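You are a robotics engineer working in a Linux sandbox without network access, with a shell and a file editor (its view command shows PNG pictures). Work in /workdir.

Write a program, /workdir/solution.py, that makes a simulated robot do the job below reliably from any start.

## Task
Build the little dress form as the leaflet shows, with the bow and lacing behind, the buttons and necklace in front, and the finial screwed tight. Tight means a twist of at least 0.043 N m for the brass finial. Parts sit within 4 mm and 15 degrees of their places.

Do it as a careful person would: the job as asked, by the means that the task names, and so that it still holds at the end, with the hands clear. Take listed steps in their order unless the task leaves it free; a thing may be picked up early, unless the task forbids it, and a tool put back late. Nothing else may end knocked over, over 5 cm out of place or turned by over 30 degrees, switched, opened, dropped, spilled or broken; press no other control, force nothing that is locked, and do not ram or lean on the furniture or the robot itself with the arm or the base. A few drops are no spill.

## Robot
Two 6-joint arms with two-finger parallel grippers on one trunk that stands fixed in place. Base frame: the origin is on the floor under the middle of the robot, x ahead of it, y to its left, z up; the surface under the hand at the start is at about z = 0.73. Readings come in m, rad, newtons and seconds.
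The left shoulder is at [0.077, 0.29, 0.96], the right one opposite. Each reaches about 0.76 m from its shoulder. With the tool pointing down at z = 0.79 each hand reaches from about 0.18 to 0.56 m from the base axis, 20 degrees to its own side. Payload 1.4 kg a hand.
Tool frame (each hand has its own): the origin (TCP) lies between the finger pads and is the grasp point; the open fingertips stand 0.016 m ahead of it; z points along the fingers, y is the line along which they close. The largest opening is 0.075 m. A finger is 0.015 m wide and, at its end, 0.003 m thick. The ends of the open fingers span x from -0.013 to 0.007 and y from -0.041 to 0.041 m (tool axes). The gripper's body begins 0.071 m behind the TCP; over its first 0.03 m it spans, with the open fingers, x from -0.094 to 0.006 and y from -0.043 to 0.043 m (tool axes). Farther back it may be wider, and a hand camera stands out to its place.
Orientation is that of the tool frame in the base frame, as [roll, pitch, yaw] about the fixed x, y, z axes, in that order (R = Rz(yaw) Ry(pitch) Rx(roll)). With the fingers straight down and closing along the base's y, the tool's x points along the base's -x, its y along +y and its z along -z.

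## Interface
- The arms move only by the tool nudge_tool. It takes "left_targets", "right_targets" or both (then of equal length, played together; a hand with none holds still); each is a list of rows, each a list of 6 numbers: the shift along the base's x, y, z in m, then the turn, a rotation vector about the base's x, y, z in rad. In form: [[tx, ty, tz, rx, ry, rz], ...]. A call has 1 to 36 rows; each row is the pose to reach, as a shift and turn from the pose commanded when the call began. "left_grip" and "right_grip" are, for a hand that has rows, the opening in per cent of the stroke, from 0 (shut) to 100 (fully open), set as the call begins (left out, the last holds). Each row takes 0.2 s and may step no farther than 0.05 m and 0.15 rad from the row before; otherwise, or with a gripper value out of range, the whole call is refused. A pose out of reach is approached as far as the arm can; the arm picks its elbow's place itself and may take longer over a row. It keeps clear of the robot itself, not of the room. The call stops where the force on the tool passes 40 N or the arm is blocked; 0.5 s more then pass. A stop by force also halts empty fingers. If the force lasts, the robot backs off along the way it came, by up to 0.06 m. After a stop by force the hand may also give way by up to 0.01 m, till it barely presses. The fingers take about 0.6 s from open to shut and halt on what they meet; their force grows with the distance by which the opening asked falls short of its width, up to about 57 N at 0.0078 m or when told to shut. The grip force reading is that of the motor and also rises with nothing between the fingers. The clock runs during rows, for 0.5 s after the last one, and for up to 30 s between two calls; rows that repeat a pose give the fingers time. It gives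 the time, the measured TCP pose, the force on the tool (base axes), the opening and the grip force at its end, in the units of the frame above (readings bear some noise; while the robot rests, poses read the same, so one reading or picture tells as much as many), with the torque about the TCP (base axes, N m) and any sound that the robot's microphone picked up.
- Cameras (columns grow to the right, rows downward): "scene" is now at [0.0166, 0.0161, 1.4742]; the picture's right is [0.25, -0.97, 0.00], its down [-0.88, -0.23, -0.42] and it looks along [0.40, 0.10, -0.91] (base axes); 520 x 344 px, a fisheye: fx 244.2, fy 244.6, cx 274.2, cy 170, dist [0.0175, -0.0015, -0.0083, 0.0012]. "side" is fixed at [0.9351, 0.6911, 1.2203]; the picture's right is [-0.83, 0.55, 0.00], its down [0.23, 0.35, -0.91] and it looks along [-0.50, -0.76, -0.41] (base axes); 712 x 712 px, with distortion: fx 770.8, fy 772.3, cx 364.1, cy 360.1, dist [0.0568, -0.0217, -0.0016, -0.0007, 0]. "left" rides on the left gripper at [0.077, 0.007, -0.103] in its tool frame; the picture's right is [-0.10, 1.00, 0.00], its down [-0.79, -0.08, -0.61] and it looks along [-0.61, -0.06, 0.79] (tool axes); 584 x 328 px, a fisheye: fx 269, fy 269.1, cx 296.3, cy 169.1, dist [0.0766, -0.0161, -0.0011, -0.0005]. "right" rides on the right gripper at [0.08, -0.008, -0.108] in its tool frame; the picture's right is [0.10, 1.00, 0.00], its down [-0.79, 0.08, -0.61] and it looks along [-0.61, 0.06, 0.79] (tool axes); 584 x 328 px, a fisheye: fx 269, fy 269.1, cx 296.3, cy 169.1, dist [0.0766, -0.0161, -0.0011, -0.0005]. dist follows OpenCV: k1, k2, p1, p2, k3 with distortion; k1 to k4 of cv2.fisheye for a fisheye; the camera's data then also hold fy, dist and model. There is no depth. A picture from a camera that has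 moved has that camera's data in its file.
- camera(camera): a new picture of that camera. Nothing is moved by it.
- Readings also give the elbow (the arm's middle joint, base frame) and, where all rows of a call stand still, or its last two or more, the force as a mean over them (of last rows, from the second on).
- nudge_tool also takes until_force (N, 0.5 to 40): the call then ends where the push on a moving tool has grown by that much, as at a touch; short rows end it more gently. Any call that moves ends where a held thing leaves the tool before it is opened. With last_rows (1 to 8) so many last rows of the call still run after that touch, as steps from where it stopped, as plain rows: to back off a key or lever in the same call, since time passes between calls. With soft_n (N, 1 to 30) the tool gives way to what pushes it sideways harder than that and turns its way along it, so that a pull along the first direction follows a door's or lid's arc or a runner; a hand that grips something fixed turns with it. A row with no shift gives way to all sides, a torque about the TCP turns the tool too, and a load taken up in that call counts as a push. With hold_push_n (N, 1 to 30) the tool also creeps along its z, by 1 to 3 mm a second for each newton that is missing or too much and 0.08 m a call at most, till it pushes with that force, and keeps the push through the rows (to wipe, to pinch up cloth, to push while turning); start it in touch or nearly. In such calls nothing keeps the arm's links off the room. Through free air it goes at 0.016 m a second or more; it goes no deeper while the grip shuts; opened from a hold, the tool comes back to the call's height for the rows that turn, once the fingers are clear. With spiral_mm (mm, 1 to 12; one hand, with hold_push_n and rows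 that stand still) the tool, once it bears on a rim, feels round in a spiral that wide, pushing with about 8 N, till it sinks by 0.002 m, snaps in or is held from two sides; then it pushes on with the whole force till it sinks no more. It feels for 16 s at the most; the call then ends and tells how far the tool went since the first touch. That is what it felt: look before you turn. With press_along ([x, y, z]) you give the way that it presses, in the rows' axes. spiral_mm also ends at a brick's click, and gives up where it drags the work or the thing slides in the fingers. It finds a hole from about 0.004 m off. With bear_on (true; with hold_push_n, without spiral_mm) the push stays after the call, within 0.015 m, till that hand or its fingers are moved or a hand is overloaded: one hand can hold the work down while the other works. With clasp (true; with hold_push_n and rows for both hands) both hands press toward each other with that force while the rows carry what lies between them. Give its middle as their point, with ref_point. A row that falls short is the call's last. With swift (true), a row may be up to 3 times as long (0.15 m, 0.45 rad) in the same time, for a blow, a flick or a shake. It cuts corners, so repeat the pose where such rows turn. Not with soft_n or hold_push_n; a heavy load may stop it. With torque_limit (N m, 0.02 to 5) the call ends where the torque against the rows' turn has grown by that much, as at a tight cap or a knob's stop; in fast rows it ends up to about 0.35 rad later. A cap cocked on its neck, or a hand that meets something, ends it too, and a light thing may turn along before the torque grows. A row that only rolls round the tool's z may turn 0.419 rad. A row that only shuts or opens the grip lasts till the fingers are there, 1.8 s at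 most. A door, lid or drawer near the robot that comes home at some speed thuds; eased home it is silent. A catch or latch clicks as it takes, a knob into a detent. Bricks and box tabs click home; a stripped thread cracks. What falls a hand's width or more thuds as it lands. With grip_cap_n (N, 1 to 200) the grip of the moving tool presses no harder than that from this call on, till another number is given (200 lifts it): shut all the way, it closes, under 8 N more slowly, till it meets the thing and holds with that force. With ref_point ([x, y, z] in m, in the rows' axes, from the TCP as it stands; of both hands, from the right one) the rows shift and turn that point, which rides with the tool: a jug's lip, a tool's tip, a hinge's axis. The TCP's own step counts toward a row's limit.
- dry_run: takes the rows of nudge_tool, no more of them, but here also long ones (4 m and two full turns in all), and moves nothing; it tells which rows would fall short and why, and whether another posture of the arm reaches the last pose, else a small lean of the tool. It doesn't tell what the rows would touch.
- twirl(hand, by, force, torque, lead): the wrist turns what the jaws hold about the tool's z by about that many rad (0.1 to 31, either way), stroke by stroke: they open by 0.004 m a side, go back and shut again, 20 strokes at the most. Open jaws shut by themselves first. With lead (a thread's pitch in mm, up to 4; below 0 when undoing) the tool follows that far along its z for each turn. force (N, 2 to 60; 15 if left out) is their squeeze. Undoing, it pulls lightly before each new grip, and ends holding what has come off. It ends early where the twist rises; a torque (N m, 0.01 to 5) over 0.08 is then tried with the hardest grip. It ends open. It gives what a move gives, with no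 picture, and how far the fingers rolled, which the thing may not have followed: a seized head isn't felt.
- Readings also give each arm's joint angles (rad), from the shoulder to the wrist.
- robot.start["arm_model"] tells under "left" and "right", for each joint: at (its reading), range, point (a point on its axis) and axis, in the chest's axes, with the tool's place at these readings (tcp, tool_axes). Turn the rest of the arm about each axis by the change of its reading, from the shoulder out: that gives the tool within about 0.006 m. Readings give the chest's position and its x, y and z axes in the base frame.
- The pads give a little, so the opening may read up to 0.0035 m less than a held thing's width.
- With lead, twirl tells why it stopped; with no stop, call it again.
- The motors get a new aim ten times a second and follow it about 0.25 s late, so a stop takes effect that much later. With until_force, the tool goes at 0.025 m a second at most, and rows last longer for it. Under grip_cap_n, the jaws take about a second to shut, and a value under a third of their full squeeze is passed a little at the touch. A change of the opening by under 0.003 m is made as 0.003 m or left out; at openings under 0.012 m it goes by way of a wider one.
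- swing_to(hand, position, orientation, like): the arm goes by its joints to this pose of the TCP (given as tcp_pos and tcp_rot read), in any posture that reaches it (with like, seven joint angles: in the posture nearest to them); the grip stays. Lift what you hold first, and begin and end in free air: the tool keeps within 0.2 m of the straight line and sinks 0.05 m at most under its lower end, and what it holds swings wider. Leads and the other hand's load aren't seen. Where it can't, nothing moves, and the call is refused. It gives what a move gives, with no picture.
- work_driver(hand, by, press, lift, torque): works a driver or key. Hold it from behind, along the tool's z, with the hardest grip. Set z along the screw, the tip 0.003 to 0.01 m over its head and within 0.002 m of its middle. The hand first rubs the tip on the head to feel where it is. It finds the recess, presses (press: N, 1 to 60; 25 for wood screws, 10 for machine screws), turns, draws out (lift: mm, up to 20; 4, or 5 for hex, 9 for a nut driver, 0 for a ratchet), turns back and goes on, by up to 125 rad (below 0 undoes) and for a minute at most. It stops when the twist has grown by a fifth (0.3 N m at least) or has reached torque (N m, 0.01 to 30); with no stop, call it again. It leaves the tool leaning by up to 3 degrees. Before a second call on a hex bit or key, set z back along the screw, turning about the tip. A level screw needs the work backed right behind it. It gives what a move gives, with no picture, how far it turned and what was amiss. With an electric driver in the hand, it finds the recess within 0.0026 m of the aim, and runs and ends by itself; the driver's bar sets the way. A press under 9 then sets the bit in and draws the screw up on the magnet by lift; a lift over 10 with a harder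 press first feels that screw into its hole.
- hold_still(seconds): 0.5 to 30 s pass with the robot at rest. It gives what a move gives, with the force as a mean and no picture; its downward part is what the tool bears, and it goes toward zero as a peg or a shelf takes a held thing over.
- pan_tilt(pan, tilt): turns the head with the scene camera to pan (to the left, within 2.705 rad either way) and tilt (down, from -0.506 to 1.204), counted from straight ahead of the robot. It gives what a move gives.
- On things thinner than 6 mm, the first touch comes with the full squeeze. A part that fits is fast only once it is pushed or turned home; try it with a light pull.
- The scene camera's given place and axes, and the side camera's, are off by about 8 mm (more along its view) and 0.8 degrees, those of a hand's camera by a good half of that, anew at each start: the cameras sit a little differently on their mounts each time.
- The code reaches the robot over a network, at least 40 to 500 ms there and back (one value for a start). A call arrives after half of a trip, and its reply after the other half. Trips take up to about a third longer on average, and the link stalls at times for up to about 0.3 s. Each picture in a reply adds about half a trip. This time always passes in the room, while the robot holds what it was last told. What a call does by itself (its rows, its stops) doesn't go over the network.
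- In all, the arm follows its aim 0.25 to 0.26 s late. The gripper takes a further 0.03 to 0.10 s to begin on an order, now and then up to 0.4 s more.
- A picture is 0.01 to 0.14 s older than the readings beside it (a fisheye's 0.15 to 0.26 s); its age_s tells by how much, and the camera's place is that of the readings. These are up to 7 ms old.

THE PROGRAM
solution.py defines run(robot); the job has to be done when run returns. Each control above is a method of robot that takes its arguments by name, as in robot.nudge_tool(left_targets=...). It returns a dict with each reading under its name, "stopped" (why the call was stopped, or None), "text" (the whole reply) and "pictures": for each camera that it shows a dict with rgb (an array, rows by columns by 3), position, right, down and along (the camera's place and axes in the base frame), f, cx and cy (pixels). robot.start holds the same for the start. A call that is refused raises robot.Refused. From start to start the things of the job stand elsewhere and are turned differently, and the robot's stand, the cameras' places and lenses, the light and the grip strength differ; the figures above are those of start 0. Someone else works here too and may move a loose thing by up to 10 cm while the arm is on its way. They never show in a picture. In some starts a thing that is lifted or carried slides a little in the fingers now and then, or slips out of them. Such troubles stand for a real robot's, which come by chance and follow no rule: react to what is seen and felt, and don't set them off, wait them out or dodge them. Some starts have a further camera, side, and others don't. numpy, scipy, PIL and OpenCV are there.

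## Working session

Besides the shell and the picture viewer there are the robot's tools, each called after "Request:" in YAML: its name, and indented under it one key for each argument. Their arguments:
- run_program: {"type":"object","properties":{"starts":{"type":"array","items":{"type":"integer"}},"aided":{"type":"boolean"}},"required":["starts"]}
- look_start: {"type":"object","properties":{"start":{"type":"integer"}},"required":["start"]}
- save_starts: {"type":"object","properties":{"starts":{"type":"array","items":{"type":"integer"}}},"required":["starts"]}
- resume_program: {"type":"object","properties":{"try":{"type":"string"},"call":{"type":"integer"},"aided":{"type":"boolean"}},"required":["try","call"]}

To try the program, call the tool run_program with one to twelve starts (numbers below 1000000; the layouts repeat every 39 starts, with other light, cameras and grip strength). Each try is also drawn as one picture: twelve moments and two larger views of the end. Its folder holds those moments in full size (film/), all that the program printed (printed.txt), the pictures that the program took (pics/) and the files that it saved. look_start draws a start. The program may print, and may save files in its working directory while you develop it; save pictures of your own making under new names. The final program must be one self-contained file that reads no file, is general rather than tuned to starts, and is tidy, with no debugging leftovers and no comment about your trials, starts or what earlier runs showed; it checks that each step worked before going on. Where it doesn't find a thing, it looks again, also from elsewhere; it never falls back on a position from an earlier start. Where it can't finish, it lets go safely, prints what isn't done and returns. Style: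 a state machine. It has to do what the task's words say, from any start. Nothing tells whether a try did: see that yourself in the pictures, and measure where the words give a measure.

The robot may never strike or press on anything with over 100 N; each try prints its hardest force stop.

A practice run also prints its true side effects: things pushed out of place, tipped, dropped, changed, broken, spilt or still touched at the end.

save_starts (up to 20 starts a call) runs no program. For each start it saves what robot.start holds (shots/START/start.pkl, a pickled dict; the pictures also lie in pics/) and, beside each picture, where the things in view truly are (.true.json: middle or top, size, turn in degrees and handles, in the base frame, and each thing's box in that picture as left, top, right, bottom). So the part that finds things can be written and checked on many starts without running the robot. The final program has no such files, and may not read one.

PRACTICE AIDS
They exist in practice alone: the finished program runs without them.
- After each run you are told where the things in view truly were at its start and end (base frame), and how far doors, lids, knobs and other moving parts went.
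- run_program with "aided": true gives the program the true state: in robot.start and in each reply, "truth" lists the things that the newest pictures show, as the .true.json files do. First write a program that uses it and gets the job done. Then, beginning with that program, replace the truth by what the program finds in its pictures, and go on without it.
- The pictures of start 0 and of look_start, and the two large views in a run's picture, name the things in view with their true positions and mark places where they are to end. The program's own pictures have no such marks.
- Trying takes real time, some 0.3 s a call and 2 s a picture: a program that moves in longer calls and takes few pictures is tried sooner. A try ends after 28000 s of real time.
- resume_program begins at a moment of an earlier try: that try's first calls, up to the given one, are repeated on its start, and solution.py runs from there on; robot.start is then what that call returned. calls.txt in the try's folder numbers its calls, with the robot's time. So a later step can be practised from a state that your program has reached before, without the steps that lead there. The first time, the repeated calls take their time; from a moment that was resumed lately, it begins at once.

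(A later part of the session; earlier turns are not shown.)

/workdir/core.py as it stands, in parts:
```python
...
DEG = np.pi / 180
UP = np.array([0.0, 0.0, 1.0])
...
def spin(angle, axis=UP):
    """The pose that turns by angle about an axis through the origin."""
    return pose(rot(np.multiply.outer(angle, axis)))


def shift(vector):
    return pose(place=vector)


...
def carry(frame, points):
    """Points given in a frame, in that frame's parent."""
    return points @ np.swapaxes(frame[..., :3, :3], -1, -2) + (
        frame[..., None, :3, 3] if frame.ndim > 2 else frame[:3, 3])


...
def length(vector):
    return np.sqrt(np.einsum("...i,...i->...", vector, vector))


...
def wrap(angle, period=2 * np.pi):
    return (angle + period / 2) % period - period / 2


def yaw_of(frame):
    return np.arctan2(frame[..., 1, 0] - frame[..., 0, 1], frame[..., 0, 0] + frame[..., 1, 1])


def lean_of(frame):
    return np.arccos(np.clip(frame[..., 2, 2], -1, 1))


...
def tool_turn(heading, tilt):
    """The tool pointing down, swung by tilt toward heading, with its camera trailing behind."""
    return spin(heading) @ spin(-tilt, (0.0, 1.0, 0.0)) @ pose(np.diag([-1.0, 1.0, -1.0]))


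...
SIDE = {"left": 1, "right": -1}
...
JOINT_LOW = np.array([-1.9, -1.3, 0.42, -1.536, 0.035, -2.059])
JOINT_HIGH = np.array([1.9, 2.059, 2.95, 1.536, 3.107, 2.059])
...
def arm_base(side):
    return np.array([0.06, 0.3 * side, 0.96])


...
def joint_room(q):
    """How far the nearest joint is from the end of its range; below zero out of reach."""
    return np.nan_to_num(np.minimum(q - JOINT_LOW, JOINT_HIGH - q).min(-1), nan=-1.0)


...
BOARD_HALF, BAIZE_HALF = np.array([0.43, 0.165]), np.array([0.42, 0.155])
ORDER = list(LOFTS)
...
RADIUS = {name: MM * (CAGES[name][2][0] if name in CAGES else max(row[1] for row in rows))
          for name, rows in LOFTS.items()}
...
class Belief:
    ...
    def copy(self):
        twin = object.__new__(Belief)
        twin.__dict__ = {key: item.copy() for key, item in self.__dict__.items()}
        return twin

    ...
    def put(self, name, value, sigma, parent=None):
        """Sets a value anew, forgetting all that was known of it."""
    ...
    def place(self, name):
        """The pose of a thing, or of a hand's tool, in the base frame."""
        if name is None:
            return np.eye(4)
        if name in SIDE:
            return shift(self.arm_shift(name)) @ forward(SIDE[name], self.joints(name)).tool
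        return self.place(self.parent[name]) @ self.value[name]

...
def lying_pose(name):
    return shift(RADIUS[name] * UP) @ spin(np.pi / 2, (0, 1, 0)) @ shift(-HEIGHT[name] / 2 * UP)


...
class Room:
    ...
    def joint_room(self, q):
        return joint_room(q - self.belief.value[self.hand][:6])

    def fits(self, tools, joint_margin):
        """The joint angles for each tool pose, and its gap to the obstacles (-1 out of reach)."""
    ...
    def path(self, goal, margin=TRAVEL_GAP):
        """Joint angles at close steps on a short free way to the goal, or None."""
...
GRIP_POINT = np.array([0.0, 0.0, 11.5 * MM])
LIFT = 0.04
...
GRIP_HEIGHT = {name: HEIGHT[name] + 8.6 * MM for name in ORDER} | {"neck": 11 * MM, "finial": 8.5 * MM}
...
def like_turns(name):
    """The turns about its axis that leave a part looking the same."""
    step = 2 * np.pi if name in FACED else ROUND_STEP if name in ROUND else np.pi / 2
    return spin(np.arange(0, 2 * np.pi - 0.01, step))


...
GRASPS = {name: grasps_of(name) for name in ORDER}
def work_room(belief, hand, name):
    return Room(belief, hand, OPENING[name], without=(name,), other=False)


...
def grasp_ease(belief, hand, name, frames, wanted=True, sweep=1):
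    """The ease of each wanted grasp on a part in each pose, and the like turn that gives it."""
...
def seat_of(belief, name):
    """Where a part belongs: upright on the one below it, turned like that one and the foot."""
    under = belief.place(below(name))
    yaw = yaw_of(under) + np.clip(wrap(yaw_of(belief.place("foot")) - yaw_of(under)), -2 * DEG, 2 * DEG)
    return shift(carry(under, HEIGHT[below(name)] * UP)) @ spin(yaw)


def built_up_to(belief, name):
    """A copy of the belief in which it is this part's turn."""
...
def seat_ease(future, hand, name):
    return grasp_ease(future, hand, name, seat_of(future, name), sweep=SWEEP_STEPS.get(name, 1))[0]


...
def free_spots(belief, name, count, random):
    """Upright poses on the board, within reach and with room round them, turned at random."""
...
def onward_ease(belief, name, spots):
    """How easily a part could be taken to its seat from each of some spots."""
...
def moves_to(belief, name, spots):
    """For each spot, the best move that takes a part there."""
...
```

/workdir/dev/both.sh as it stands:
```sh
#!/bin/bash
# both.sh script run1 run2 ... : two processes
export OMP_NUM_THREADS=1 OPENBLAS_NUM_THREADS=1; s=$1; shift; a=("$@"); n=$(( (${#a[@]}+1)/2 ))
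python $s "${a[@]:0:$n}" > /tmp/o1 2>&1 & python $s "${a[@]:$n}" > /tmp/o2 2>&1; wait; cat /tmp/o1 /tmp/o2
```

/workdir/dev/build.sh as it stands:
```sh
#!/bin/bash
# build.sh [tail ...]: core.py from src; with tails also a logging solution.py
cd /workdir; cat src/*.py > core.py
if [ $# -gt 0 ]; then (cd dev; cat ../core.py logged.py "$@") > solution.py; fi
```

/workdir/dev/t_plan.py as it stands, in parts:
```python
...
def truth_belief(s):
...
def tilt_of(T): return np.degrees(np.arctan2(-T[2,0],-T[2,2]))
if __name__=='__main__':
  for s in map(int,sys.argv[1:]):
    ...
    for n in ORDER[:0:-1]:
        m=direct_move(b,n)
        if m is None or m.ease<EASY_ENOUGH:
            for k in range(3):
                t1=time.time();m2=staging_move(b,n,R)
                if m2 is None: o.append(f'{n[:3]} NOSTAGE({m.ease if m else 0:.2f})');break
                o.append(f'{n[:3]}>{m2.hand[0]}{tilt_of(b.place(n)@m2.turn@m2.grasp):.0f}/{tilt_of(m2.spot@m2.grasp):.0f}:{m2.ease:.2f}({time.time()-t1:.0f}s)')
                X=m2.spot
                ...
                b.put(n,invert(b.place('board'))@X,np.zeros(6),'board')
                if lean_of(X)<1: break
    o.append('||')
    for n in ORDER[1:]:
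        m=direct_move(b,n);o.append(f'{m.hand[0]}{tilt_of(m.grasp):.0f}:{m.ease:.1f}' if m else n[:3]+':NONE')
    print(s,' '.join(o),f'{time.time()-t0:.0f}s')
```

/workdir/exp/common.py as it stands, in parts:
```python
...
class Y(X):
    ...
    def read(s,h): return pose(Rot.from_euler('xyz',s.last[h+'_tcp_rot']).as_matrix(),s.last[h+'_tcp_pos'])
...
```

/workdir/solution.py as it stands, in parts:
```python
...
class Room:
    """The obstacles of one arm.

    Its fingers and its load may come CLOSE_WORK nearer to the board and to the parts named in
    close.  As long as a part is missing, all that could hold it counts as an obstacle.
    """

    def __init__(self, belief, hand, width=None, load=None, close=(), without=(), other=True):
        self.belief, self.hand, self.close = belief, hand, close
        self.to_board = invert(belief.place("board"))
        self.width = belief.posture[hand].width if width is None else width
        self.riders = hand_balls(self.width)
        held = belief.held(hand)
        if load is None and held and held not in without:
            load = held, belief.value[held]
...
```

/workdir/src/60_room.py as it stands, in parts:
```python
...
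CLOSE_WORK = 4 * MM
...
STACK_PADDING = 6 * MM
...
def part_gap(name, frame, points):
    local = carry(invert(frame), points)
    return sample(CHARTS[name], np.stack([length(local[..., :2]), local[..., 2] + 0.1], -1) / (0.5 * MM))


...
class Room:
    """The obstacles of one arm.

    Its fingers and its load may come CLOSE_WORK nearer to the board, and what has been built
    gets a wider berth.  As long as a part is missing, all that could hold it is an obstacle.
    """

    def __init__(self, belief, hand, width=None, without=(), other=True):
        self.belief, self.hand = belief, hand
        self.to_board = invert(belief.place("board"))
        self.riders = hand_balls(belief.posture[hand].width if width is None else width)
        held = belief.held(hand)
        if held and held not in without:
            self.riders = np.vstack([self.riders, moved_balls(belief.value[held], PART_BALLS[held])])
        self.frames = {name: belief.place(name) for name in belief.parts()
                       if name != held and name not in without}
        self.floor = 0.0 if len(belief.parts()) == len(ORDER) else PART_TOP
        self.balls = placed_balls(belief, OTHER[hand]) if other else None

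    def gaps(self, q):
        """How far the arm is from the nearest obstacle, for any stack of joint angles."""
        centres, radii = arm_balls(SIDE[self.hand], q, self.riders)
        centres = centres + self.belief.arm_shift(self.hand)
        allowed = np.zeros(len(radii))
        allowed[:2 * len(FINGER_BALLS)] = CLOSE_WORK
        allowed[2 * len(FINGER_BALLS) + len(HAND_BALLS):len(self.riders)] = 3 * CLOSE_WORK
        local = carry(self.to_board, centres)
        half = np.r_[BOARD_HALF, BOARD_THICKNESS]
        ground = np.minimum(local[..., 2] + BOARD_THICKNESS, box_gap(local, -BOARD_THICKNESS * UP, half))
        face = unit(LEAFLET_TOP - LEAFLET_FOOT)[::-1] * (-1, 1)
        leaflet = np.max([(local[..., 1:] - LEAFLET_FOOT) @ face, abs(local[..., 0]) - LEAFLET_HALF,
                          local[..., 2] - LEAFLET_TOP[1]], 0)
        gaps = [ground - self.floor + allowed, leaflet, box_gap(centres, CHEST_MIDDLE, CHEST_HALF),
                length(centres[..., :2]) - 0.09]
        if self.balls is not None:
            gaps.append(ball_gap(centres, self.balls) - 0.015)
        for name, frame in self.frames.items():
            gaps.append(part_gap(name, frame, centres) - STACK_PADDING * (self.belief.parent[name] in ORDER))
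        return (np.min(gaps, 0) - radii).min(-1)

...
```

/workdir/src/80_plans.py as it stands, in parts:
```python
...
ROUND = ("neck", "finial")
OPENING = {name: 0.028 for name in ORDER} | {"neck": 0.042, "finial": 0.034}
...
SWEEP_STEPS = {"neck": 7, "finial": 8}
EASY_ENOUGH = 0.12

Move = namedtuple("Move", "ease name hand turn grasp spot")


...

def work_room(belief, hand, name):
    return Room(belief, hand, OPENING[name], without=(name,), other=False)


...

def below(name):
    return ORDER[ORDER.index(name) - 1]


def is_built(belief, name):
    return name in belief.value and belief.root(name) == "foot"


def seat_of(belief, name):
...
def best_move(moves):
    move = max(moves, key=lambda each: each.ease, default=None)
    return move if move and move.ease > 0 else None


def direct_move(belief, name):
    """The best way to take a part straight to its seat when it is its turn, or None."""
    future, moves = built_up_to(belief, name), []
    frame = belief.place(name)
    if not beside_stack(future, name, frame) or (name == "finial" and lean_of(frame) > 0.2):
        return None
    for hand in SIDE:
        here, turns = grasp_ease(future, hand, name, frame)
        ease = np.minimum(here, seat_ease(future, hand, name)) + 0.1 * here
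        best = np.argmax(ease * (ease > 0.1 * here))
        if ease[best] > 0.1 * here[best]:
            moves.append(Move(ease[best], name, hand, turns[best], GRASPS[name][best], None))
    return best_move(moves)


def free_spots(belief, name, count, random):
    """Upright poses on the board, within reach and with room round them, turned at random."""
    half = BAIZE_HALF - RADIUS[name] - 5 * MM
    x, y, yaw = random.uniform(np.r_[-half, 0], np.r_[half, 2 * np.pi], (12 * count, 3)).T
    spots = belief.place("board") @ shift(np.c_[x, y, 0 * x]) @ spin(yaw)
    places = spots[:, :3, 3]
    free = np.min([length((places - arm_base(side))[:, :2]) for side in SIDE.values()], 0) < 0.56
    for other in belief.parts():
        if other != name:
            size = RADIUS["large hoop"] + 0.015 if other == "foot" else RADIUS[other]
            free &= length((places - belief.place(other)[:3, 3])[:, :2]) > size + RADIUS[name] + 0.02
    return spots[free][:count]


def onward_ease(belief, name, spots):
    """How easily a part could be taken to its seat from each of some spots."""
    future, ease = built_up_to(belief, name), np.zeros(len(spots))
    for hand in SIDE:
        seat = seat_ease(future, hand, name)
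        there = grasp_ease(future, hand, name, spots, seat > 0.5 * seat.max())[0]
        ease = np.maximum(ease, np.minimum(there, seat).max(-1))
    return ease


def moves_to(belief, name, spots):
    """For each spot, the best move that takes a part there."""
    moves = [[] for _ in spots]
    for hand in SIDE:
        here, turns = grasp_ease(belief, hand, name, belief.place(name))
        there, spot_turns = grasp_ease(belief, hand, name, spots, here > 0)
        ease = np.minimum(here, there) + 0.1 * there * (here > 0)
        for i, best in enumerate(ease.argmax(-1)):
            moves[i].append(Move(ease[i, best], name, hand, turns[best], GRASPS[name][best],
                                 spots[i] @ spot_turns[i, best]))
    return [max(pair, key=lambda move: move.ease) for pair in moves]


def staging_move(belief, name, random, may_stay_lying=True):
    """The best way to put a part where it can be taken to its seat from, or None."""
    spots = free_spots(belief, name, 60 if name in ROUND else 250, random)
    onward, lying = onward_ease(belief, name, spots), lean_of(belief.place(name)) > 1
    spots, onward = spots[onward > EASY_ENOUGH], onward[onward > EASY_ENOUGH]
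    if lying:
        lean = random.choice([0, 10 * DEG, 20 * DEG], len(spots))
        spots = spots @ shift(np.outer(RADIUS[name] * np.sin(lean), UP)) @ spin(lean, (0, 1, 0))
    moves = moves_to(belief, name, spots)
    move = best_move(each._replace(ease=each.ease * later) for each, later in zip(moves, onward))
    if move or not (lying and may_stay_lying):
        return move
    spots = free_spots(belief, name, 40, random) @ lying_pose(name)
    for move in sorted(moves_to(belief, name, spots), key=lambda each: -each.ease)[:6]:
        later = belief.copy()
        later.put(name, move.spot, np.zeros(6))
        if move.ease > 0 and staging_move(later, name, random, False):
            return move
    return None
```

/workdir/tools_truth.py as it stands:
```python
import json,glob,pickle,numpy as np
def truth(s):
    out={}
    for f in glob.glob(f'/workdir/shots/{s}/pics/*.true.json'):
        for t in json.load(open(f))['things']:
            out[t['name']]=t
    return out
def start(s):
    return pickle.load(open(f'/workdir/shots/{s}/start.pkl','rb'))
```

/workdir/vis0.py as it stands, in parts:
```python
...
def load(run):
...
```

```bash
cd /workdir/dev; cat > /tmp/a.py <<'E'
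import sys; sys.path.insert(0,'/workdir/dev')
from t_plan import *
for n in ORDER: print(n,[round(tilt_of(g)) for g in GRASPS[n][:27]])
b=truth_belief(0)
for n in ('neck','finial'):
  f=built_up_to(b,n)
  for h in SIDE:
    print(n,h,'here',grasp_ease(f,h,n,b.place(n))[0],'\n seat',seat_ease(f,h,n))
    r=work_room(f,h,n);print(r.fits(seat_of(f,n)@like_turns(n)@GRASPS[n][-7],.08)[1]*1000)
for n in ('large hoop','bust'):
  T=b.place(n);d=T[:3,3]-arm_base(1);print(n,length(d[:2]),np.degrees(np.arctan2(d[1],d[0])),np.degrees(yaw_of(T)))
  for t in (40,45,50,55,60,65,70):
    hs=np.arange(-90,91,10)*DEG;tools=shift(T[:3,3]+GRIP_HEIGHT[n]*UP)@tool_turn(hs,t*DEG)@shift(-GRIP_POINT)
    r=work_room(b,'left',n);q,g=r.fits(tools,.0);print(t,(g*1000).clip(-9,99).astype(int),(r.joint_room(q)*100).clip(-9,99).astype(int))
E
python /tmp/a.py
```

```text
foot [-60, -55, -50, -45, -40, -35, -30, -25, -20, -15, -10, -5, 0, 5, 10, 15, 20, 25, 30, 35, 40, 45, 50, 55, 60, 65, 70]
column [-60, -55, -50, -45, -40, -35, -30, -25, -20, -15, -10, -5, 0, 5, 10, 15, 20, 25, 30, 35, 40, 45, 50, 55, 60, 65, 70]
large hoop [-45, -40, -35, -30, -25, -20, -15, -10, -5, 0, 5, 10, 15, 20, 25, 30, 35, 40, 45, 50, 55, 60, 65, 70]
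middle hoop [-45, -40, -35, -30, -25, -20, -15, -10, -5, 0, 5, 10, 15, 20, 25, 30, 35, 40, 45, 50, 55, 60, 65, 70]
small hoop [-50, -45, -40, -35, -30, -25, -20, -15, -10, -5, 0, 5, 10, 15, 20, 25, 30, 35, 40, 45, 50, 55, 60, 65, 70]
hip [-55, -50, -45, -40, -35, -30, -25, -20, -15, -10, -5, 0, 5, 10, 15, 20, 25, 30, 35, 40, 45, 50, 55, 60, 65, 70, -55]
corset [-55, -50, -45, -40, -35, -30, -25, -20, -15, -10, -5, 0, 5, 10, 15, 20, 25, 30, 35, 40, 45, 50, 55, 60, 65, 70, -55]
bust [-60, -55, -50, -45, -40, -35, -30, -25, -20, -15, -10, -5, 0, 5, 10, 15, 20, 25, 30, 35, 40, 45, 50, 55, 60, 65, 70]
neck [-60, -55, -50, -45, -40, -35, -30, -25, -20, -15, -10, -5, 0, 5, 10, 15, 20, 25, 30, 35, 40, 45, 50, 55, 60, 65, 70]
finial [-60, -55, -50, -45, -40, -35, -30, -25, -20, -15, -10, -5, 0, 5, 10, 15, 20, 25, 30, 35, 40, 45, 50, 55, 60, 65, 70]
neck left here [0. 0. 0. 0. 0. 0. 0. 0. 0. 0. 0. 0. 0. 0. 0. 0. 0. 0. 0. 0. 0. 0. 0. 0. 0. 0. 0.] 
 seat [0. 0. 0. 0. 0. 0. 0. 0. 0. 0. 0. 0. 0. 0. 0. 0. 0. 0. 0. 0. 0. 0. 0. 0. 0. 0. 0.]
[-1000.   -1000.   -1000.   -1000.   -1000.       2.65     2.65     2.65     2.65 -1000.   -1000.   -1000.   -1000.   -1000.   -1000.   -1000.   -1000.   -1000.   -1000.   -1000.   -1000.
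 -1000.   -1000.   -1000.  ]
neck right here [0.   0.   0.   0.   0.   0.   0.   0.   0.   0.   0.   0.   0.   0.   0.   0.   0.   0.   0.   0.   0.   0.12 0.   0.   0.   0.   0.  ] 
 seat [0. 0. 0. 0. 0. 0. 0. 0. 0. 0. 0. 0. 0. 0. 0. 0. 0. 0. 0. 0. 0. 0. 0. 0. 0. 0. 0.]
[-1000.   -1000.   -1000.   -1000.   -1000.   -1000.       2.65     2.65     2.65     2.65     2.65     2.65     2.65     2.65     2.65     2.65 -1000.   -1000.   -1000.   -1000.   -1000.
 -1000.   -1000.   -1000.  ]
finial left here [0. 0. 0. 0. 0. 0. 0. 0. 0. 0. 0. 0. 0. 0. 0. 0. 0. 0. 0. 0. 0. 0. 0. 0. 0. 0. 0.] 
 seat [0. 0. 0. 0. 0. 0. 0. 0. 0. 0. 0. 0. 0. 0. 0. 0. 0. 0. 0. 0. 0. 0. 0. 0. 0. 0. 0.]
[-1000.   -1000.   -1000.   -1000.   -1000.       0.76     0.76     0.76 -1000.   -1000.   -1000.   -1000.   -1000.   -1000.   -1000.   -1000.   -1000.   -1000.   -1000.   -1000.   -1000.
 -1000.   -1000.   -1000.  ]
finial right here [0.57 0.57 0.55 0.53 0.   0.   0.   0.   0.   0.   0.   0.   0.   0.   0.   0.   0.   0.   0.   0.   0.   0.   0.   0.   0.   0.   0.  ] 
 seat [0. 0. 0. 0. 0. 0. 0. 0. 0. 0. 0. 0. 0. 0. 0. 0. 0. 0. 0. 0. 0. 0. 0. 0. 0. 0. 0.]
[-1000.   -1000.   -1000.   -1000.   -1000.   -1000.   -1000.       0.76     0.76     0.76     0.76     0.76     0.76     0.76     0.76     0.76 -1000.   -1000.   -1000.   -1000.   -1000.
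 -1000.   -1000.   -1000.  ]
large hoop 0.7028356849221586 -24.997194053222795 -119.99999999999999
40 [-9 -9 -9 -9 -9 -9 -9 -9 -9 -9 -9 -9 -9 -9 -9 -9 -9 -9 -9] [-9 -9 -9 -9 -9 -9 -9 -9 -9 -9 -9 -9 -9 -9 -9 -9 -9 -9 -9]
45 [-9 -9 -9 -9 -9 -9 -9 -9 -9 -9 -9 -9 -9 -9 -9 -9 -9 -9 -9] [-9 -9 -9 -9 -9 -9 -9 -9 -9 -9 -9 -9 -9 -9 -9 -9 -9 -9 -9]
50 [-9 -9 -9 -9 -9 -9 -9 -9 -9 -9 -9 -9 -9 -9 -9 -9 -9 -9 -9] [-9 -9 -9 -9 -9 -9 -9 -9 -9 -9 -9 -9 -9 -9 -9 -9 -9 -9 -9]
55 [-9 -9 -9 -9 -9 -9 -7  7  7 -9 -9 -9 -9 -9 -9 -9 -9 -9 -9] [-9 -9 -9 -9 -9 18 28 28 18 -9 -9 -9 -9 -9 -9 -9 -9 -9 -9]
60 [-9 -9 -9 -9 -9 -9 -9 -5 -5 -5 -9 -9 -9 -9 -9 -9 -9 -9 -9] [-9 -9 -9 -9 24 41 48 48 41 24 -9 -9 -9 -9 -9 -9 -9 -9 -9]
65 [-9 -9 -9 -9 -9 -9 -9 -9 -9 -9 -9 -9 -9 -9 -9 -9 -9 -9 -9] [-9 -9 -9 11 41 55 61 61 55 41 11 -9 -9 -9 -9 -9 -9 -9 -9]
70 [-9 -9 -9 -9 -9 -9 -9 -9 -9 -9 -9 -9 -9 -9 -9 -9 -9 -9 -9] [-9 -9 -9 29 52 65 70 70 65 52 29 -9 -9 -9 -9 -9 -9 -9 -9]
bust 0.67159528114848 -9.822609522659913 100.0
40 [-9 -9 -9 -9 -9 -9 -9 -9 -9 -9 -9 -9 -9 -9 -9 -9 -9 -9 -9] [-9 -9 -9 -9 -9 -9 -9 -9 -9 -9 -9 -9 -9 -9 -9 -9 -9 -9 -9]
45 [-9 -9 -9 -9 -9 -9 -9 39 39 36 -9 -9 -9 -9 -9 -9 -9 -9 -9] [-9 -9 -9 -9 -9 -9 -2 17 22 18 -1 -9 -9 -9 -9 -9 -9 -9 -9]
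50 [-9 -9 -9 -9 -9 39 39 39 38 26 13 11 -9 -9 -9 -9 -9 -9 -9] [-9 -9 -9 -9 -9 13 36 46 49 46 36 14 -9 -9 -9 -9 -9 -9 -9]
55 [-9 -9 -9 -9 28 28 28 28 27 18  1 -1  0 -9 -9 -9 -9 -9 -9] [-9 -9 -9 -9  1 39 55 64 66 64 56 40  4 -9 -9 -9 -9 -9 -9]
60 [-9 -9 -9 -9 15 15 15 15 15  8 -8 -9 -9 -9 -9 -9 -9 -9 -9] [-9 -9 -9 -9 30 55 69 77 79 77 70 56 31 -9 -9 -9 -9 -9 -9]
65 [-9 -9 -9 -9  2  2  2  2  2 -3 -9 -9 -9 -9 -9 -9 -9 -9 -9] [-9 -9 -9 -9 45 67 80 87 89 87 80 67 46 -9 -9 -9 -9 -9 -9]
70 [-9 -9 -9 -9 -9 -9 -9 -9 -9 -9 -9 -9 -9 -9 -9 -9 -9 -9 -9] [-9 -9 -9 17 56 75 87 92 93 92 88 76 56 19 -9 -9 -9 -9 -9]
```

```bash
cd /workdir/dev; cat > /tmp/a.py <<'E'
import sys; sys.path.insert(0,'/workdir/dev')
from t_plan import *
b=truth_belief(0);n='bust'
T=b.place(n);r=work_room(b,'left',n)
tools=T@GRASPS[n];q,g=r.fits(tools,.08);qa,ga=r.fits(shift(LIFT*UP)@tools,.08)
for i in np.flatnonzero(g>-1): print(i,tilt_of(tools[i]),g[i]*1000,q[i],ga[i]*1000,qa[i])
print(grasp_ease(b,'left',n,T)[0].max(), np.degrees(yaw_of(T)))
print(JOINT_LOW,JOINT_HIGH)
import pickle
st=pickle.load(open('/workdir/shots/0/start.pkl','rb'));print([j['range'] for j in st['arm_model']['left']['joints']] if 'joints' in st['arm_model']['left'] else st['arm_model']['left'])
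E
python /tmp/a.py
```

```text
103 50.00000000000001 13.769058883190153 [0.24 1.26 0.79 0.26 1.88 0.27] 51.29690319299698 [0.24 1.21 0.74 0.36 1.88 0.27]
104 55.0 1.8172957003116594 [0.24 1.2  0.98 0.04 1.91 0.25] 39.56906348466873 [0.24 1.13 0.96 0.14 1.91 0.25]
105 59.99999999999999 -8.040407299995424 [ 0.25  1.17  1.12 -0.15  1.94  0.22] 26.978766918182373 [ 0.25  1.08  1.12 -0.06  1.94  0.22]
106 65.0 -14.981526508927347 [ 0.26  1.16  1.23 -0.34  1.96  0.19] 14.983391761779783 [ 0.26  1.06  1.23 -0.25  1.96  0.19]
107 70.0 -20.820643845945597 [ 0.27  1.16  1.3  -0.51  1.99  0.16] 4.460601508617399 [ 0.27  1.06  1.32 -0.43  1.99  0.16]
0.7514913001709008 100.0
[-1.9  -1.3   0.42 -1.54  0.04 -2.06] [1.9  2.06 2.95 1.54 3.11 2.06]
{'at': [0.54856, 0.28938, 0.0, 1.57499, 1.27531, 1.56835, 0.54594], 'range': [[-2.58309, 3.01942], [-1.53589, 2.05949], [0.0, 0.0], [0.03491, 3.05433], [-1.53589, 1.53589], [0.03491, 3.10669], [-2.05949, 2.05949]], 'point': [[0.06, 0.3, -0.0409], [0.0771, 0.2896, 0.0], [0.0771, 0.2896, 0.0], [0.1413, 0.2503, 0.253], [0.3563, 0.1189, 0.2396], [0.3901, 0.0983, 0.1656], [0.3564, 0.1188, 0.1303]], 'axis': [[0.0, 0.0, -1.0], [0.5214, 0.8533, 0.0], [0.0, 0.0, 0.0], [0.5214, 0.8533, 0.0], [0.5214, 0.8533, 0.0], [0.8533, -0.5214, 0.002], [-0.0004, 0.0031, 1.0]], 'slides': [False, False, False, False, False, False, False], 'tcp': [0.3125, 0.1185, -0.0008], 'tool_axes': [[-1.0, 0.0027, -0.0004], [0.0027, 1.0, -0.0031], [0.0004, -0.0031, -1.0]]}
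```

```bash
cd /workdir/dev; cat > /tmp/a.py <<'E'
import sys; sys.path.insert(0,'/workdir/dev')
from t_plan import *
b=truth_belief(0);n='bust';R=np.random.default_rng(0)
spots=free_spots(b,n,1000,R);on=onward_ease(b,n,spots);M=moves_to(b,n,spots);e=np.array([m.ease for m in M])
print(len(spots),(on>.12).sum(),(e>0).sum(),((on>.12)&(e>0)).sum())
for i in np.flatnonzero(e>0): print(spots[i,:2,3],round(np.degrees(yaw_of(spots[i]))),round(e[i],2),round(on[i],2))
f=built_up_to(b,n)
for h in SIDE: print(h,seat_ease(f,h,n).reshape(4,-1))
E
python /tmp/a.py | tail -40
```

```text
[ 0.25 -0.3 ] -18 0.83 0.0
[ 0.26 -0.31] 12 0.29 0.0
[ 0.24 -0.27] 15 0.35 0.0
[ 0.24 -0.33] -20 0.62 0.0
[ 0.22 -0.27] -9 0.83 0.0
[ 0.3  -0.28] -15 0.83 0.0
[ 0.26 -0.25] 15 0.83 0.0
[ 0.28 -0.26] 2 0.83 0.0
[ 0.25 -0.31] 13 0.16 0.0
[ 0.23 -0.3 ] -8 0.66 0.0
[ 0.24 -0.31] -29 0.46 0.0
[ 0.23 -0.35] -6 0.1 0.0
[ 0.25 -0.33] -13 0.73 0.0
[ 0.25 -0.24] 4 0.83 0.0
[ 0.28 -0.31] 6 0.83 0.0
[ 0.28 -0.26] 6 0.83 0.0
[ 0.27 -0.21] -12 0.83 0.0
[ 0.31 -0.27] 33 0.83 0.0
[ 0.32 -0.33] 20 0.79 0.0
[ 0.2  -0.29] -44 0.35 0.0
[ 0.29 -0.33] 30 0.0 0.0
[ 0.25 -0.22] 15 0.83 0.0
[ 0.22 -0.32] -14 0.42 0.0
[ 0.25 -0.31] -12 0.83 0.0
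[ 0.29 -0.3 ] -12 0.83 0.0
[ 0.25 -0.25] -20 0.83 0.0
[ 0.25 -0.24] -38 0.83 0.0
[ 0.32 -0.3 ] 4 0.83 0.0
[ 0.24 -0.23] 16 0.5 0.0
[ 0.27 -0.27] -28 0.83 0.0
[ 0.33 -0.34] 25 0.39 0.0
[ 0.32 -0.3 ] 13 0.83 0.0
left [[0.   0.   0.   0.   0.   0.   0.   0.   0.   0.   0.   0.   0.   0.   0.   0.   0.   0.   0.   0.   0.   0.   0.   0.   0.   0.   0.  ]
 [0.   0.   0.   0.   0.   0.   0.   0.   0.   0.   0.   0.   0.   0.   0.   0.   0.   0.   0.   0.   0.23 0.89 0.82 0.75 0.68 0.61 0.55]
 [0.   0.   0.   0.   0.   0.   0.   0.   0.   0.   0.   0.   0.   0.   0.   0.   0.   0.   0.   0.   0.   0.   0.   0.   0.   0.   0.  ]
 [0.   0.   0.   0.   0.   0.   0.   0.   0.   0.   0.   0.   0.   0.   0.   0.   0.   0.   0.   0.   0.   0.   0.   0.   0.   0.   0.  ]]
right [[0.   0.   0.   0.   0.   0.   0.   0.   0.   0.   0.   0.   0.   0.   0.   0.   0.   0.   0.   0.   0.   0.   0.   0.   0.   0.   0.  ]
 [0.   0.   0.   0.   0.   0.   0.   0.   0.   0.   0.   0.   0.   0.   0.   0.   0.   0.   0.   0.   0.   0.   0.   0.   0.19 0.24 0.26]
 [0.   0.   0.   0.   0.   0.   0.   0.   0.   0.   0.   0.   0.   0.   0.   0.   0.   0.76 1.   0.98 0.94 0.89 0.82 0.75 0.68 0.61 0.55]
 [0.13 0.13 0.11 0.09 0.   0.   0.   0.   0.   0.   0.   0.   0.   0.   0.   0.   0.   0.   0.   0.   0.   0.   0.   0.   0.   0.   0.  ]]
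```

```bash
cd /workdir; python - <<'E'
p='/workdir/src/80_plans.py';s=open(p).read()
s=s.replace('''EASY_ENOUGH = 0.12
''','''EASY_ENOUGH = 0.12
# The fingers may meet a peg this much askew, at the cost of that share of ease.
SKEWS = {0: 1.0, -10 * DEG: 0.3, 10 * DEG: 0.3, -20 * DEG: 0.1, 20 * DEG: 0.1}
''')
s=s.replace('''def work_room(belief, hand, name):
    return Room(belief, hand, OPENING[name], without=(name,), other=False)
''','''def below(name):
    return ORDER[ORDER.index(name) - 1]


def work_room(belief, hand, name):
    close = [below(name)] if name in ROUND else []
    return Room(belief, hand, OPENING[name], close, without=[name], other=False)
''')
s=s.replace('''def below(name):
    return ORDER[ORDER.index(name) - 1]


def is_built''','''def pick_ease(belief, hand, name):
    """Like grasp_ease, for a part where it is now; a loose peg turns to fit the fingers."""
    skews = {0: 1.0} if name in ROUND else SKEWS
    askew = spin(np.array(list(skews), float))
    ease, turns = grasp_ease(belief, hand, name, belief.place(name) @ askew)
    ease = ease * np.array(list(skews.values()))[:, None]
    best = ease.argmax(0)
    return ease.max(0), askew[best] @ turns[best, np.arange(len(best))]


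def is_built''')
s=s.replace("here, turns = grasp_ease(future, hand, name, frame)","here, turns = pick_ease(future, hand, name)")
s=s.replace("here, turns = grasp_ease(belief, hand, name, belief.place(name))","here, turns = pick_ease(belief, hand, name)")
s=s.replace('''        ease = np.minimum(here, seat_ease(future, hand, name)) + 0.1 * here
        best = np.argmax(ease * (ease > 0.1 * here))
        if ease[best] > 0.1 * here[best]:
            moves.append(Move(ease[best], name, hand, turns[best], GRASPS[name][best], None))
''','''        ease = here * seat_ease(future, hand, name)
        best = ease.argmax()
        moves.append(Move(ease[best], name, hand, turns[best], GRASPS[name][best], None))
''')
s=s.replace("ease = np.maximum(ease, np.minimum(there, seat).max(-1))","ease = np.maximum(ease, (there * seat).max(-1))")
s=s.replace("ease = np.minimum(here, there) + 0.1 * there * (here > 0)","ease = here * there")
s=s.replace("for side in SIDE.values()], 0) < 0.56","for side in SIDE.values()], 0) < 0.62")
i=s.index("def staging_move")
s=s[:i]+'''def staging_move(belief, name, random, detour=True):
    """The best way to put a part where it can be taken to its seat from, or else halfway there."""
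    spots = free_spots(belief, name, 100 if name in ROUND else 600, random)
    onward, lying = onward_ease(belief, name, spots), lean_of(belief.place(name)) > 1
    spots, onward = spots[onward > 2 * EASY_ENOUGH], onward[onward > 2 * EASY_ENOUGH]
    if lying:
        lean = random.choice([0, 10 * DEG, 20 * DEG], len(spots))
        spots = spots @ shift(np.outer(RADIUS[name] * np.sin(lean), UP)) @ spin(lean, (0, 1, 0))
    moves = moves_to(belief, name, spots)
    move = best_move(each._replace(ease=each.ease * later) for each, later in zip(moves, onward))
    if move or not detour:
        return move
    spots = free_spots(belief, name, 100 if name in ROUND else 600, random)
    moves = moves_to(belief, name, spots @ lying_pose(name) if lying else spots)
    for move in sorted(moves, key=lambda each: -each.ease)[:6]:
        later = belief.copy()
        later.put(name, move.spot, np.zeros(6))
        if move.ease > 0 and staging_move(later, name, random, False):
            return move
    return None


'''
open(p,'w').write(s)
p='/workdir/src/60_room.py';s=open(p).read()
s=s.replace('''    Its fingers and its load may come CLOSE_WORK nearer to the board, and what has been built
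    gets a wider berth.  As long as a part is missing, all that could hold it is an obstacle.
''','''    Its fingers and its load may come CLOSE_WORK nearer to the board and to the parts named in
    close; other built parts get a wider berth.  As long as a part is missing, all that could
    hold it counts as an obstacle.
''')
s=s.replace('''    def __init__(self, belief, hand, width=None, without=(), other=True):
        self.belief, self.hand = belief, hand
''','''    def __init__(self, belief, hand, width=None, close=(), without=(), other=True):
        self.belief, self.hand, self.close = belief, hand, close
''')
s=s.replace('''            gaps.append(part_gap(name, frame, centres) - STACK_PADDING * (self.belief.parent[name] in ORDER))
''','''            padding = STACK_PADDING if self.belief.parent[name] in ORDER else 0.0
            gaps.append(part_gap(name, frame, centres) + (allowed if name in self.close else -padding))
''')
open(p,'w').write(s)
p='/workdir/dev/t_plan.py';s=open(p).read()
s=s.replace("        m=direct_move(b,n)\n        if m is None or m.ease<EASY_ENOUGH:\n            for k in range(3):\n","        for k in range(3):\n            m=direct_move(b,n)\n            if m is None or m.ease<EASY_ENOUGH:\n").replace("                if lean_of(X)<1: break\n","")
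s=s.replace(":{m2.ease:.2f}",":{m2.ease:.2f}{sk(m2)}").replace(":{m.ease:.1f}'",":{m.ease:.1f}{sk(m)}'")
s=s.replace("if __name__","def sk(m):\n    a=round(np.degrees(wrap(yaw_of(m.turn),np.pi/2)));return f'[SK{a}]' if a and m.name not in ROUND else ''\nif __name__")
open(p,'w').write(s)
E
bash dev/build.sh; cd dev;  bash both.sh t_plan.py $(seq 0 38)
```

```text
0 fin>r45/-25:0.28(1s) nec>l30/30:0.89(2s) bus>l50/50:0.62(0s) bus>l50/50:0.06[SK-20](0s) || l30:1.0 l55:0.1[SK10] r30:1.0 l35:1.0 r35:0.3 r30:1.0 r30:0.9 r40:0.9 r45:0.7 4s
1 fin>r30/-40:0.26(1s) || l30:1.0 l30:1.0 r30:1.0 l30:1.0 r30:1.0 l30:1.0 l35:0.6 r30:1.0 r40:0.9 2s
2 fin>r50/-20:0.26(1s) bus>l40/40:0.89(0s) || l30:1.0 l45:0.8 r30:1.0 l30:1.0 r40:0.3 r30:1.0 r30:1.0 r35:1.0 r50:0.7 2s
3 fin>r50/-20:0.30(1s) nec>l30/30:1.00(2s) || l30:1.0 l40:0.9 r30:1.0 l30:1.0 r35:0.9 r30:1.0 l35:1.0 r30:1.0 r45:0.8 4s
4 fin>l30/30:0.26(1s) fin>l50/-21:0.29(1s) bus>l30/30:1.00(0s) || l30:1.0 l30:1.0 l30:1.0 l30:1.0 r40:0.4 r30:1.0 l30:1.0 r30:1.0 l45:0.8 4s
5 lar>r45/45:0.07[SK-20](1s) || l30:1.0 r30:1.0 r30:1.0 l35:1.0 r20:0.6 r30:1.0 l45:0.8 r35:1.0 r40:0.6 2s
Traceback (most recent call last):
  File "/workdir/dev/t_plan.py", line 19, in <module>
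    b=truth_belief(s);o=[];t0=time.time();R=np.random.default_rng(0)
  File "/workdir/dev/t_plan.py", line 6, in truth_belief
    B=tpose(T['board']);b.put('board',B,np.zeros(6))
            ~^^^^^^^^^
KeyError: 'board'
20 fin>l-20/50:0.30(1s) hip>r30/30:1.00(1s) || l30:1.0 l40:0.9 r30:1.0 l30:1.0 r30:1.0 r30:1.0 l55:0.6 r35:0.4 r45:0.8 3s
21 fin>l50/-20:0.32(1s) hip>r25/25:0.99(1s) || l30:1.0 l35:1.0 l30:1.0 l30:1.0 r30:1.0 r30:1.0 l25:1.0 r35:0.9 r40:0.8 3s
22 fin>r50/-20:0.28(1s) bus>l30/30:1.00(0s) hip>r30/30:1.00(1s) || l30:1.0 l40:0.9 l30:1.0 l30:1.0 l30:1.0 r35:1.0 l30:1.0 r45:0.6 l45:0.7 4s
23 fin NOSTAGE(0.00) || l35:1.0 r35:1.0 r30:1.0 l30:1.0 l30:0.8 r30:1.0 l35:1.0 r30:0.5 fin:NONE 2s
24 fin NOSTAGE(0.00) nec>r30/30:0.90(2s) bus>l35/35:0.89(0s) hip>l30/30:1.00(1s) || l30:1.0 l35:1.0 l30:1.0 l30:1.0 l30:1.0 r30:1.0 r30:1.0 r35:0.9 fin:NONE 5s
25 fin NOSTAGE(0.00) bus>l50/50:0.67(0s) hip>r30/30:1.00(1s) || l30:1.0 l40:0.9 r30:1.0 l30:1.0 r30:1.0 r30:1.0 r30:1.0 r30:1.0 fin:NONE 3s
26 fin>l-25/45:0.25(0s) bus>l45/45:0.79(0s) || l30:1.0 l45:0.2[SK-10] r30:1.0 l30:1.0 l30:1.0 r30:1.0 r30:1.0 r35:1.0 r50:0.7 2s
27 fin NOSTAGE(0.00) sma>r30/30:1.00(4s) || l30:1.0 l30:1.0 r30:1.0 r30:1.0 r30:1.0 r30:1.0 r45:0.7 r30:1.0 fin:NONE 6s
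28 fin>l50/-21:0.26(1s) bus>l35/35:0.96(0s) || l30:1.0 l40:0.9 r30:1.0 l30:1.0 r30:1.0 r30:1.0 l30:1.0 l40:0.9 l45:0.7 2s
29 bus>l30/30:1.00(0s) || l30:1.0 l30:1.0 r30:1.0 l30:1.0 r30:0.6 r30:1.0 r30:1.0 r30:1.0 l50:0.7 2s
30 fin>l-25/45:0.10(1s) bus>l30/30:1.00(0s) || l40:0.9 l30:1.0 r30:1.0 l30:1.0 r25:0.9 r30:1.0 l30:1.0 r30:1.0 r35:1.0 2s
31 fin>r-20/50:0.29(1s) bus>l30/30:0.85(0s) || l30:1.0 l40:0.9 r30:1.0 l30:1.0 l30:1.0 r30:1.0 r25:1.0 r35:0.4 r45:0.8 2s
32 fin>l-20/50:0.11(1s) bus>l30/30:1.00(0s) || l30:1.0 l30:1.0 r30:1.0 l30:1.0 r30:0.7 r30:1.0 l30:1.0 r30:1.0 l50:0.7 2s
33 fin>r30/-40:0.27(1s) || l30:1.0 l30:1.0 r25:1.0 l30:1.0 r30:0.7 r30:1.0 l30:1.0 r40:0.3 r35:0.9 2s
34 fin>r40/-30:0.34(1s) nec>r30/30:1.00(2s) bus>l30/30:1.00(0s) || l30:1.0 l30:1.0 r15:0.8 l30:1.0 r5:0.6 r30:1.0 l30:1.0 r30:1.0 r35:1.0 4s
35 fin>r30/-40:0.08(1s) || l30:1.0 l30:1.0 r30:1.0 l30:1.0 l30:1.0 l30:1.0 l35:1.0 r30:0.7 r40:0.9 2s
36 nec>l30/30:0.89(3s) hip>l37/20:0.60(1s) || l30:1.0 l40:0.9 r30:1.0 l30:1.0 r30:1.0 r30:1.0 l50:0.6 l40:0.9 l45:0.7 5s
37 fin NOSTAGE(0.00) || l30:1.0 l30:1.0 r30:1.0 l30:1.0 r30:1.0 r30:1.0 l25:0.1[SK10] r30:1.0 fin:NONE 1s
38 fin>r-25/45:0.35(0s) bus>l30/30:1.00(0s) || l30:1.0 l30:1.0 r30:1.0 l30:1.0 r10:0.3 r30:1.0 l30:1.0 r30:1.0 r35:0.9 2s
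```

```bash
cd /workdir/dev; sed -i "s/B=tpose(T\['board'\]);/B=tpose(T['board']) if 'board' in T else tpose(T['foot'])@shift([0,.03,0]);B[2,3]=BOARD_TOP;/" t_plan.py; cat > /tmp/a.py <<'E'
import sys; sys.path.insert(0,'/workdir/dev')
from t_plan import *
n='finial'
for s in range(39):
    b=truth_belief(s);T=b.place(n);c=carry(b.value[n],.011*UP)
    if lean_of(T)<1: continue
    o=''
    for h in SIDE:
        e,turns=pick_ease(b,h,n);tl=[round(tilt_of(T@turns[i]@GRASPS[n][i])) for i in np.flatnonzero(e>0)]
        o+=f' {h[0]}{tl}'
    print(s,T[:3,3],'beyond rim',(abs(c[:2])-BOARD_HALF).max().round(3),'dome',round(np.degrees(np.arctan2(T[1,2],T[0,2]))),o)
E
python /tmp/a.py
```

```text
0 [0.44 0.03 0.75] beyond rim -0.011 dome -105  l[] r[30, 35, 40, 45]
1 [0.26 0.01 0.74] beyond rim 0.02 dome -34  l[] r[30, 35, 40]
2 [0.44 0.02 0.75] beyond rim -0.06 dome 156  l[30, 35, 40, 45, 50] r[30, 35, 40, 45, 50, -40, -35, -30, -25, -20]
3 [0.41 0.04 0.75] beyond rim -0.021 dome -168  l[30, 35, 40, 45, 50] r[30, 35, 40, 45, 50]
4 [0.31 0.1  0.74] beyond rim 0.025 dome 42  l[30] r[]
6 [0.44 0.07 0.74] beyond rim 0.018 dome 35  l[] r[]
7 [ 0.4  -0.05  0.75] beyond rim -0.027 dome -138  l[30, 35, 40, 45] r[30, 35, 40, 45]
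8 [0.37 0.07 0.75] beyond rim -0.026 dome 69  l[30, 35, 40, 45, 50, -30, -25, -20] r[]
9 [0.44 0.03 0.75] beyond rim -0.062 dome 117  l[30, 35, 40, 45, 50] r[]
10 [ 0.28 -0.01  0.75] beyond rim -0.01 dome 5  l[-30, -25, -20] r[-30, -25, -20]
11 [0.4  0.12 0.75] beyond rim -0.018 dome 45  l[-35, -30, -25, -20] r[]
12 [0.41 0.14 0.75] beyond rim -0.007 dome 68  l[30, 35, 40, 45, 50, -35, -30, -25, -20] r[]
13 [0.43 0.07 0.74] beyond rim 0.025 dome 34  l[-20] r[]
14 [0.37 0.06 0.74] beyond rim 0.021 dome -171  l[30, 35, 40, 45] r[30, 35, 40, 45]
15 [ 0.31 -0.03  0.75] beyond rim -0.014 dome -85  l[] r[30, 35, 40, 45]
16 [0.25 0.14 0.74] beyond rim 0.017 dome -33  l[] r[30, 35, 40]
17 [ 0.32 -0.01  0.75] beyond rim -0.005 dome 44  l[30, 35, 40, 45, -30, -25, -20] r[]
18 [0.34 0.11 0.74] beyond rim 0.016 dome 105  l[] r[]
19 [0.3  0.01 0.75] beyond rim -0.029 dome -38  l[-20] r[30, 35, 40, 45, -20]
20 [0.43 0.13 0.74] beyond rim 0.025 dome -130  l[30, 35, 40, -30, -25, -20] r[30, 35, 40]
21 [0.41 0.11 0.75] beyond rim -0.029 dome 139  l[30, 35, 40, 45, 50] r[]
22 [0.44 0.12 0.75] beyond rim -0.046 dome 178  l[30, 35, 40, 45, 50] r[30, 35, 40, 45, 50]
23 [0.37 0.09 0.74] beyond rim 0.022 dome -18  l[] r[]
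24 [0.4  0.19 0.74] beyond rim 0.026 dome -33  l[] r[]
25 [0.45 0.16 0.74] beyond rim 0.017 dome -51  l[] r[]
26 [0.46 0.16 0.74] beyond rim 0.024 dome 60  l[30, -35, -30, -25, -20] r[]
27 [0.27 0.1  0.74] beyond rim 0.013 dome -156  l[] r[]
28 [0.44 0.12 0.75] beyond rim -0.031 dome 106  l[30, 35, 40, 45, 50] r[]
30 [0.32 0.02 0.75] beyond rim -0.021 dome -169  l[-25, -20] r[]
31 [0.4  0.02 0.75] beyond rim -0.055 dome -63  l[] r[30, 35, 40, 45, -30, -25, -20]
32 [0.36 0.02 0.75] beyond rim -0.062 dome 8  l[-20] r[]
33 [0.32 0.09 0.74] beyond rim 0.012 dome -69  l[] r[30]
34 [0.33 0.07 0.75] beyond rim -0.022 dome -90  l[] r[30, 35, 40]
35 [ 0.26 -0.03  0.74] beyond rim 0.017 dome -26  l[] r[30]
37 [0.32 0.08 0.74] beyond rim 0.017 dome -130  l[] r[]
38 [0.33 0.08 0.75] beyond rim -0.006 dome -57  l[-20] r[30, 35, -30, -25, -20]
```

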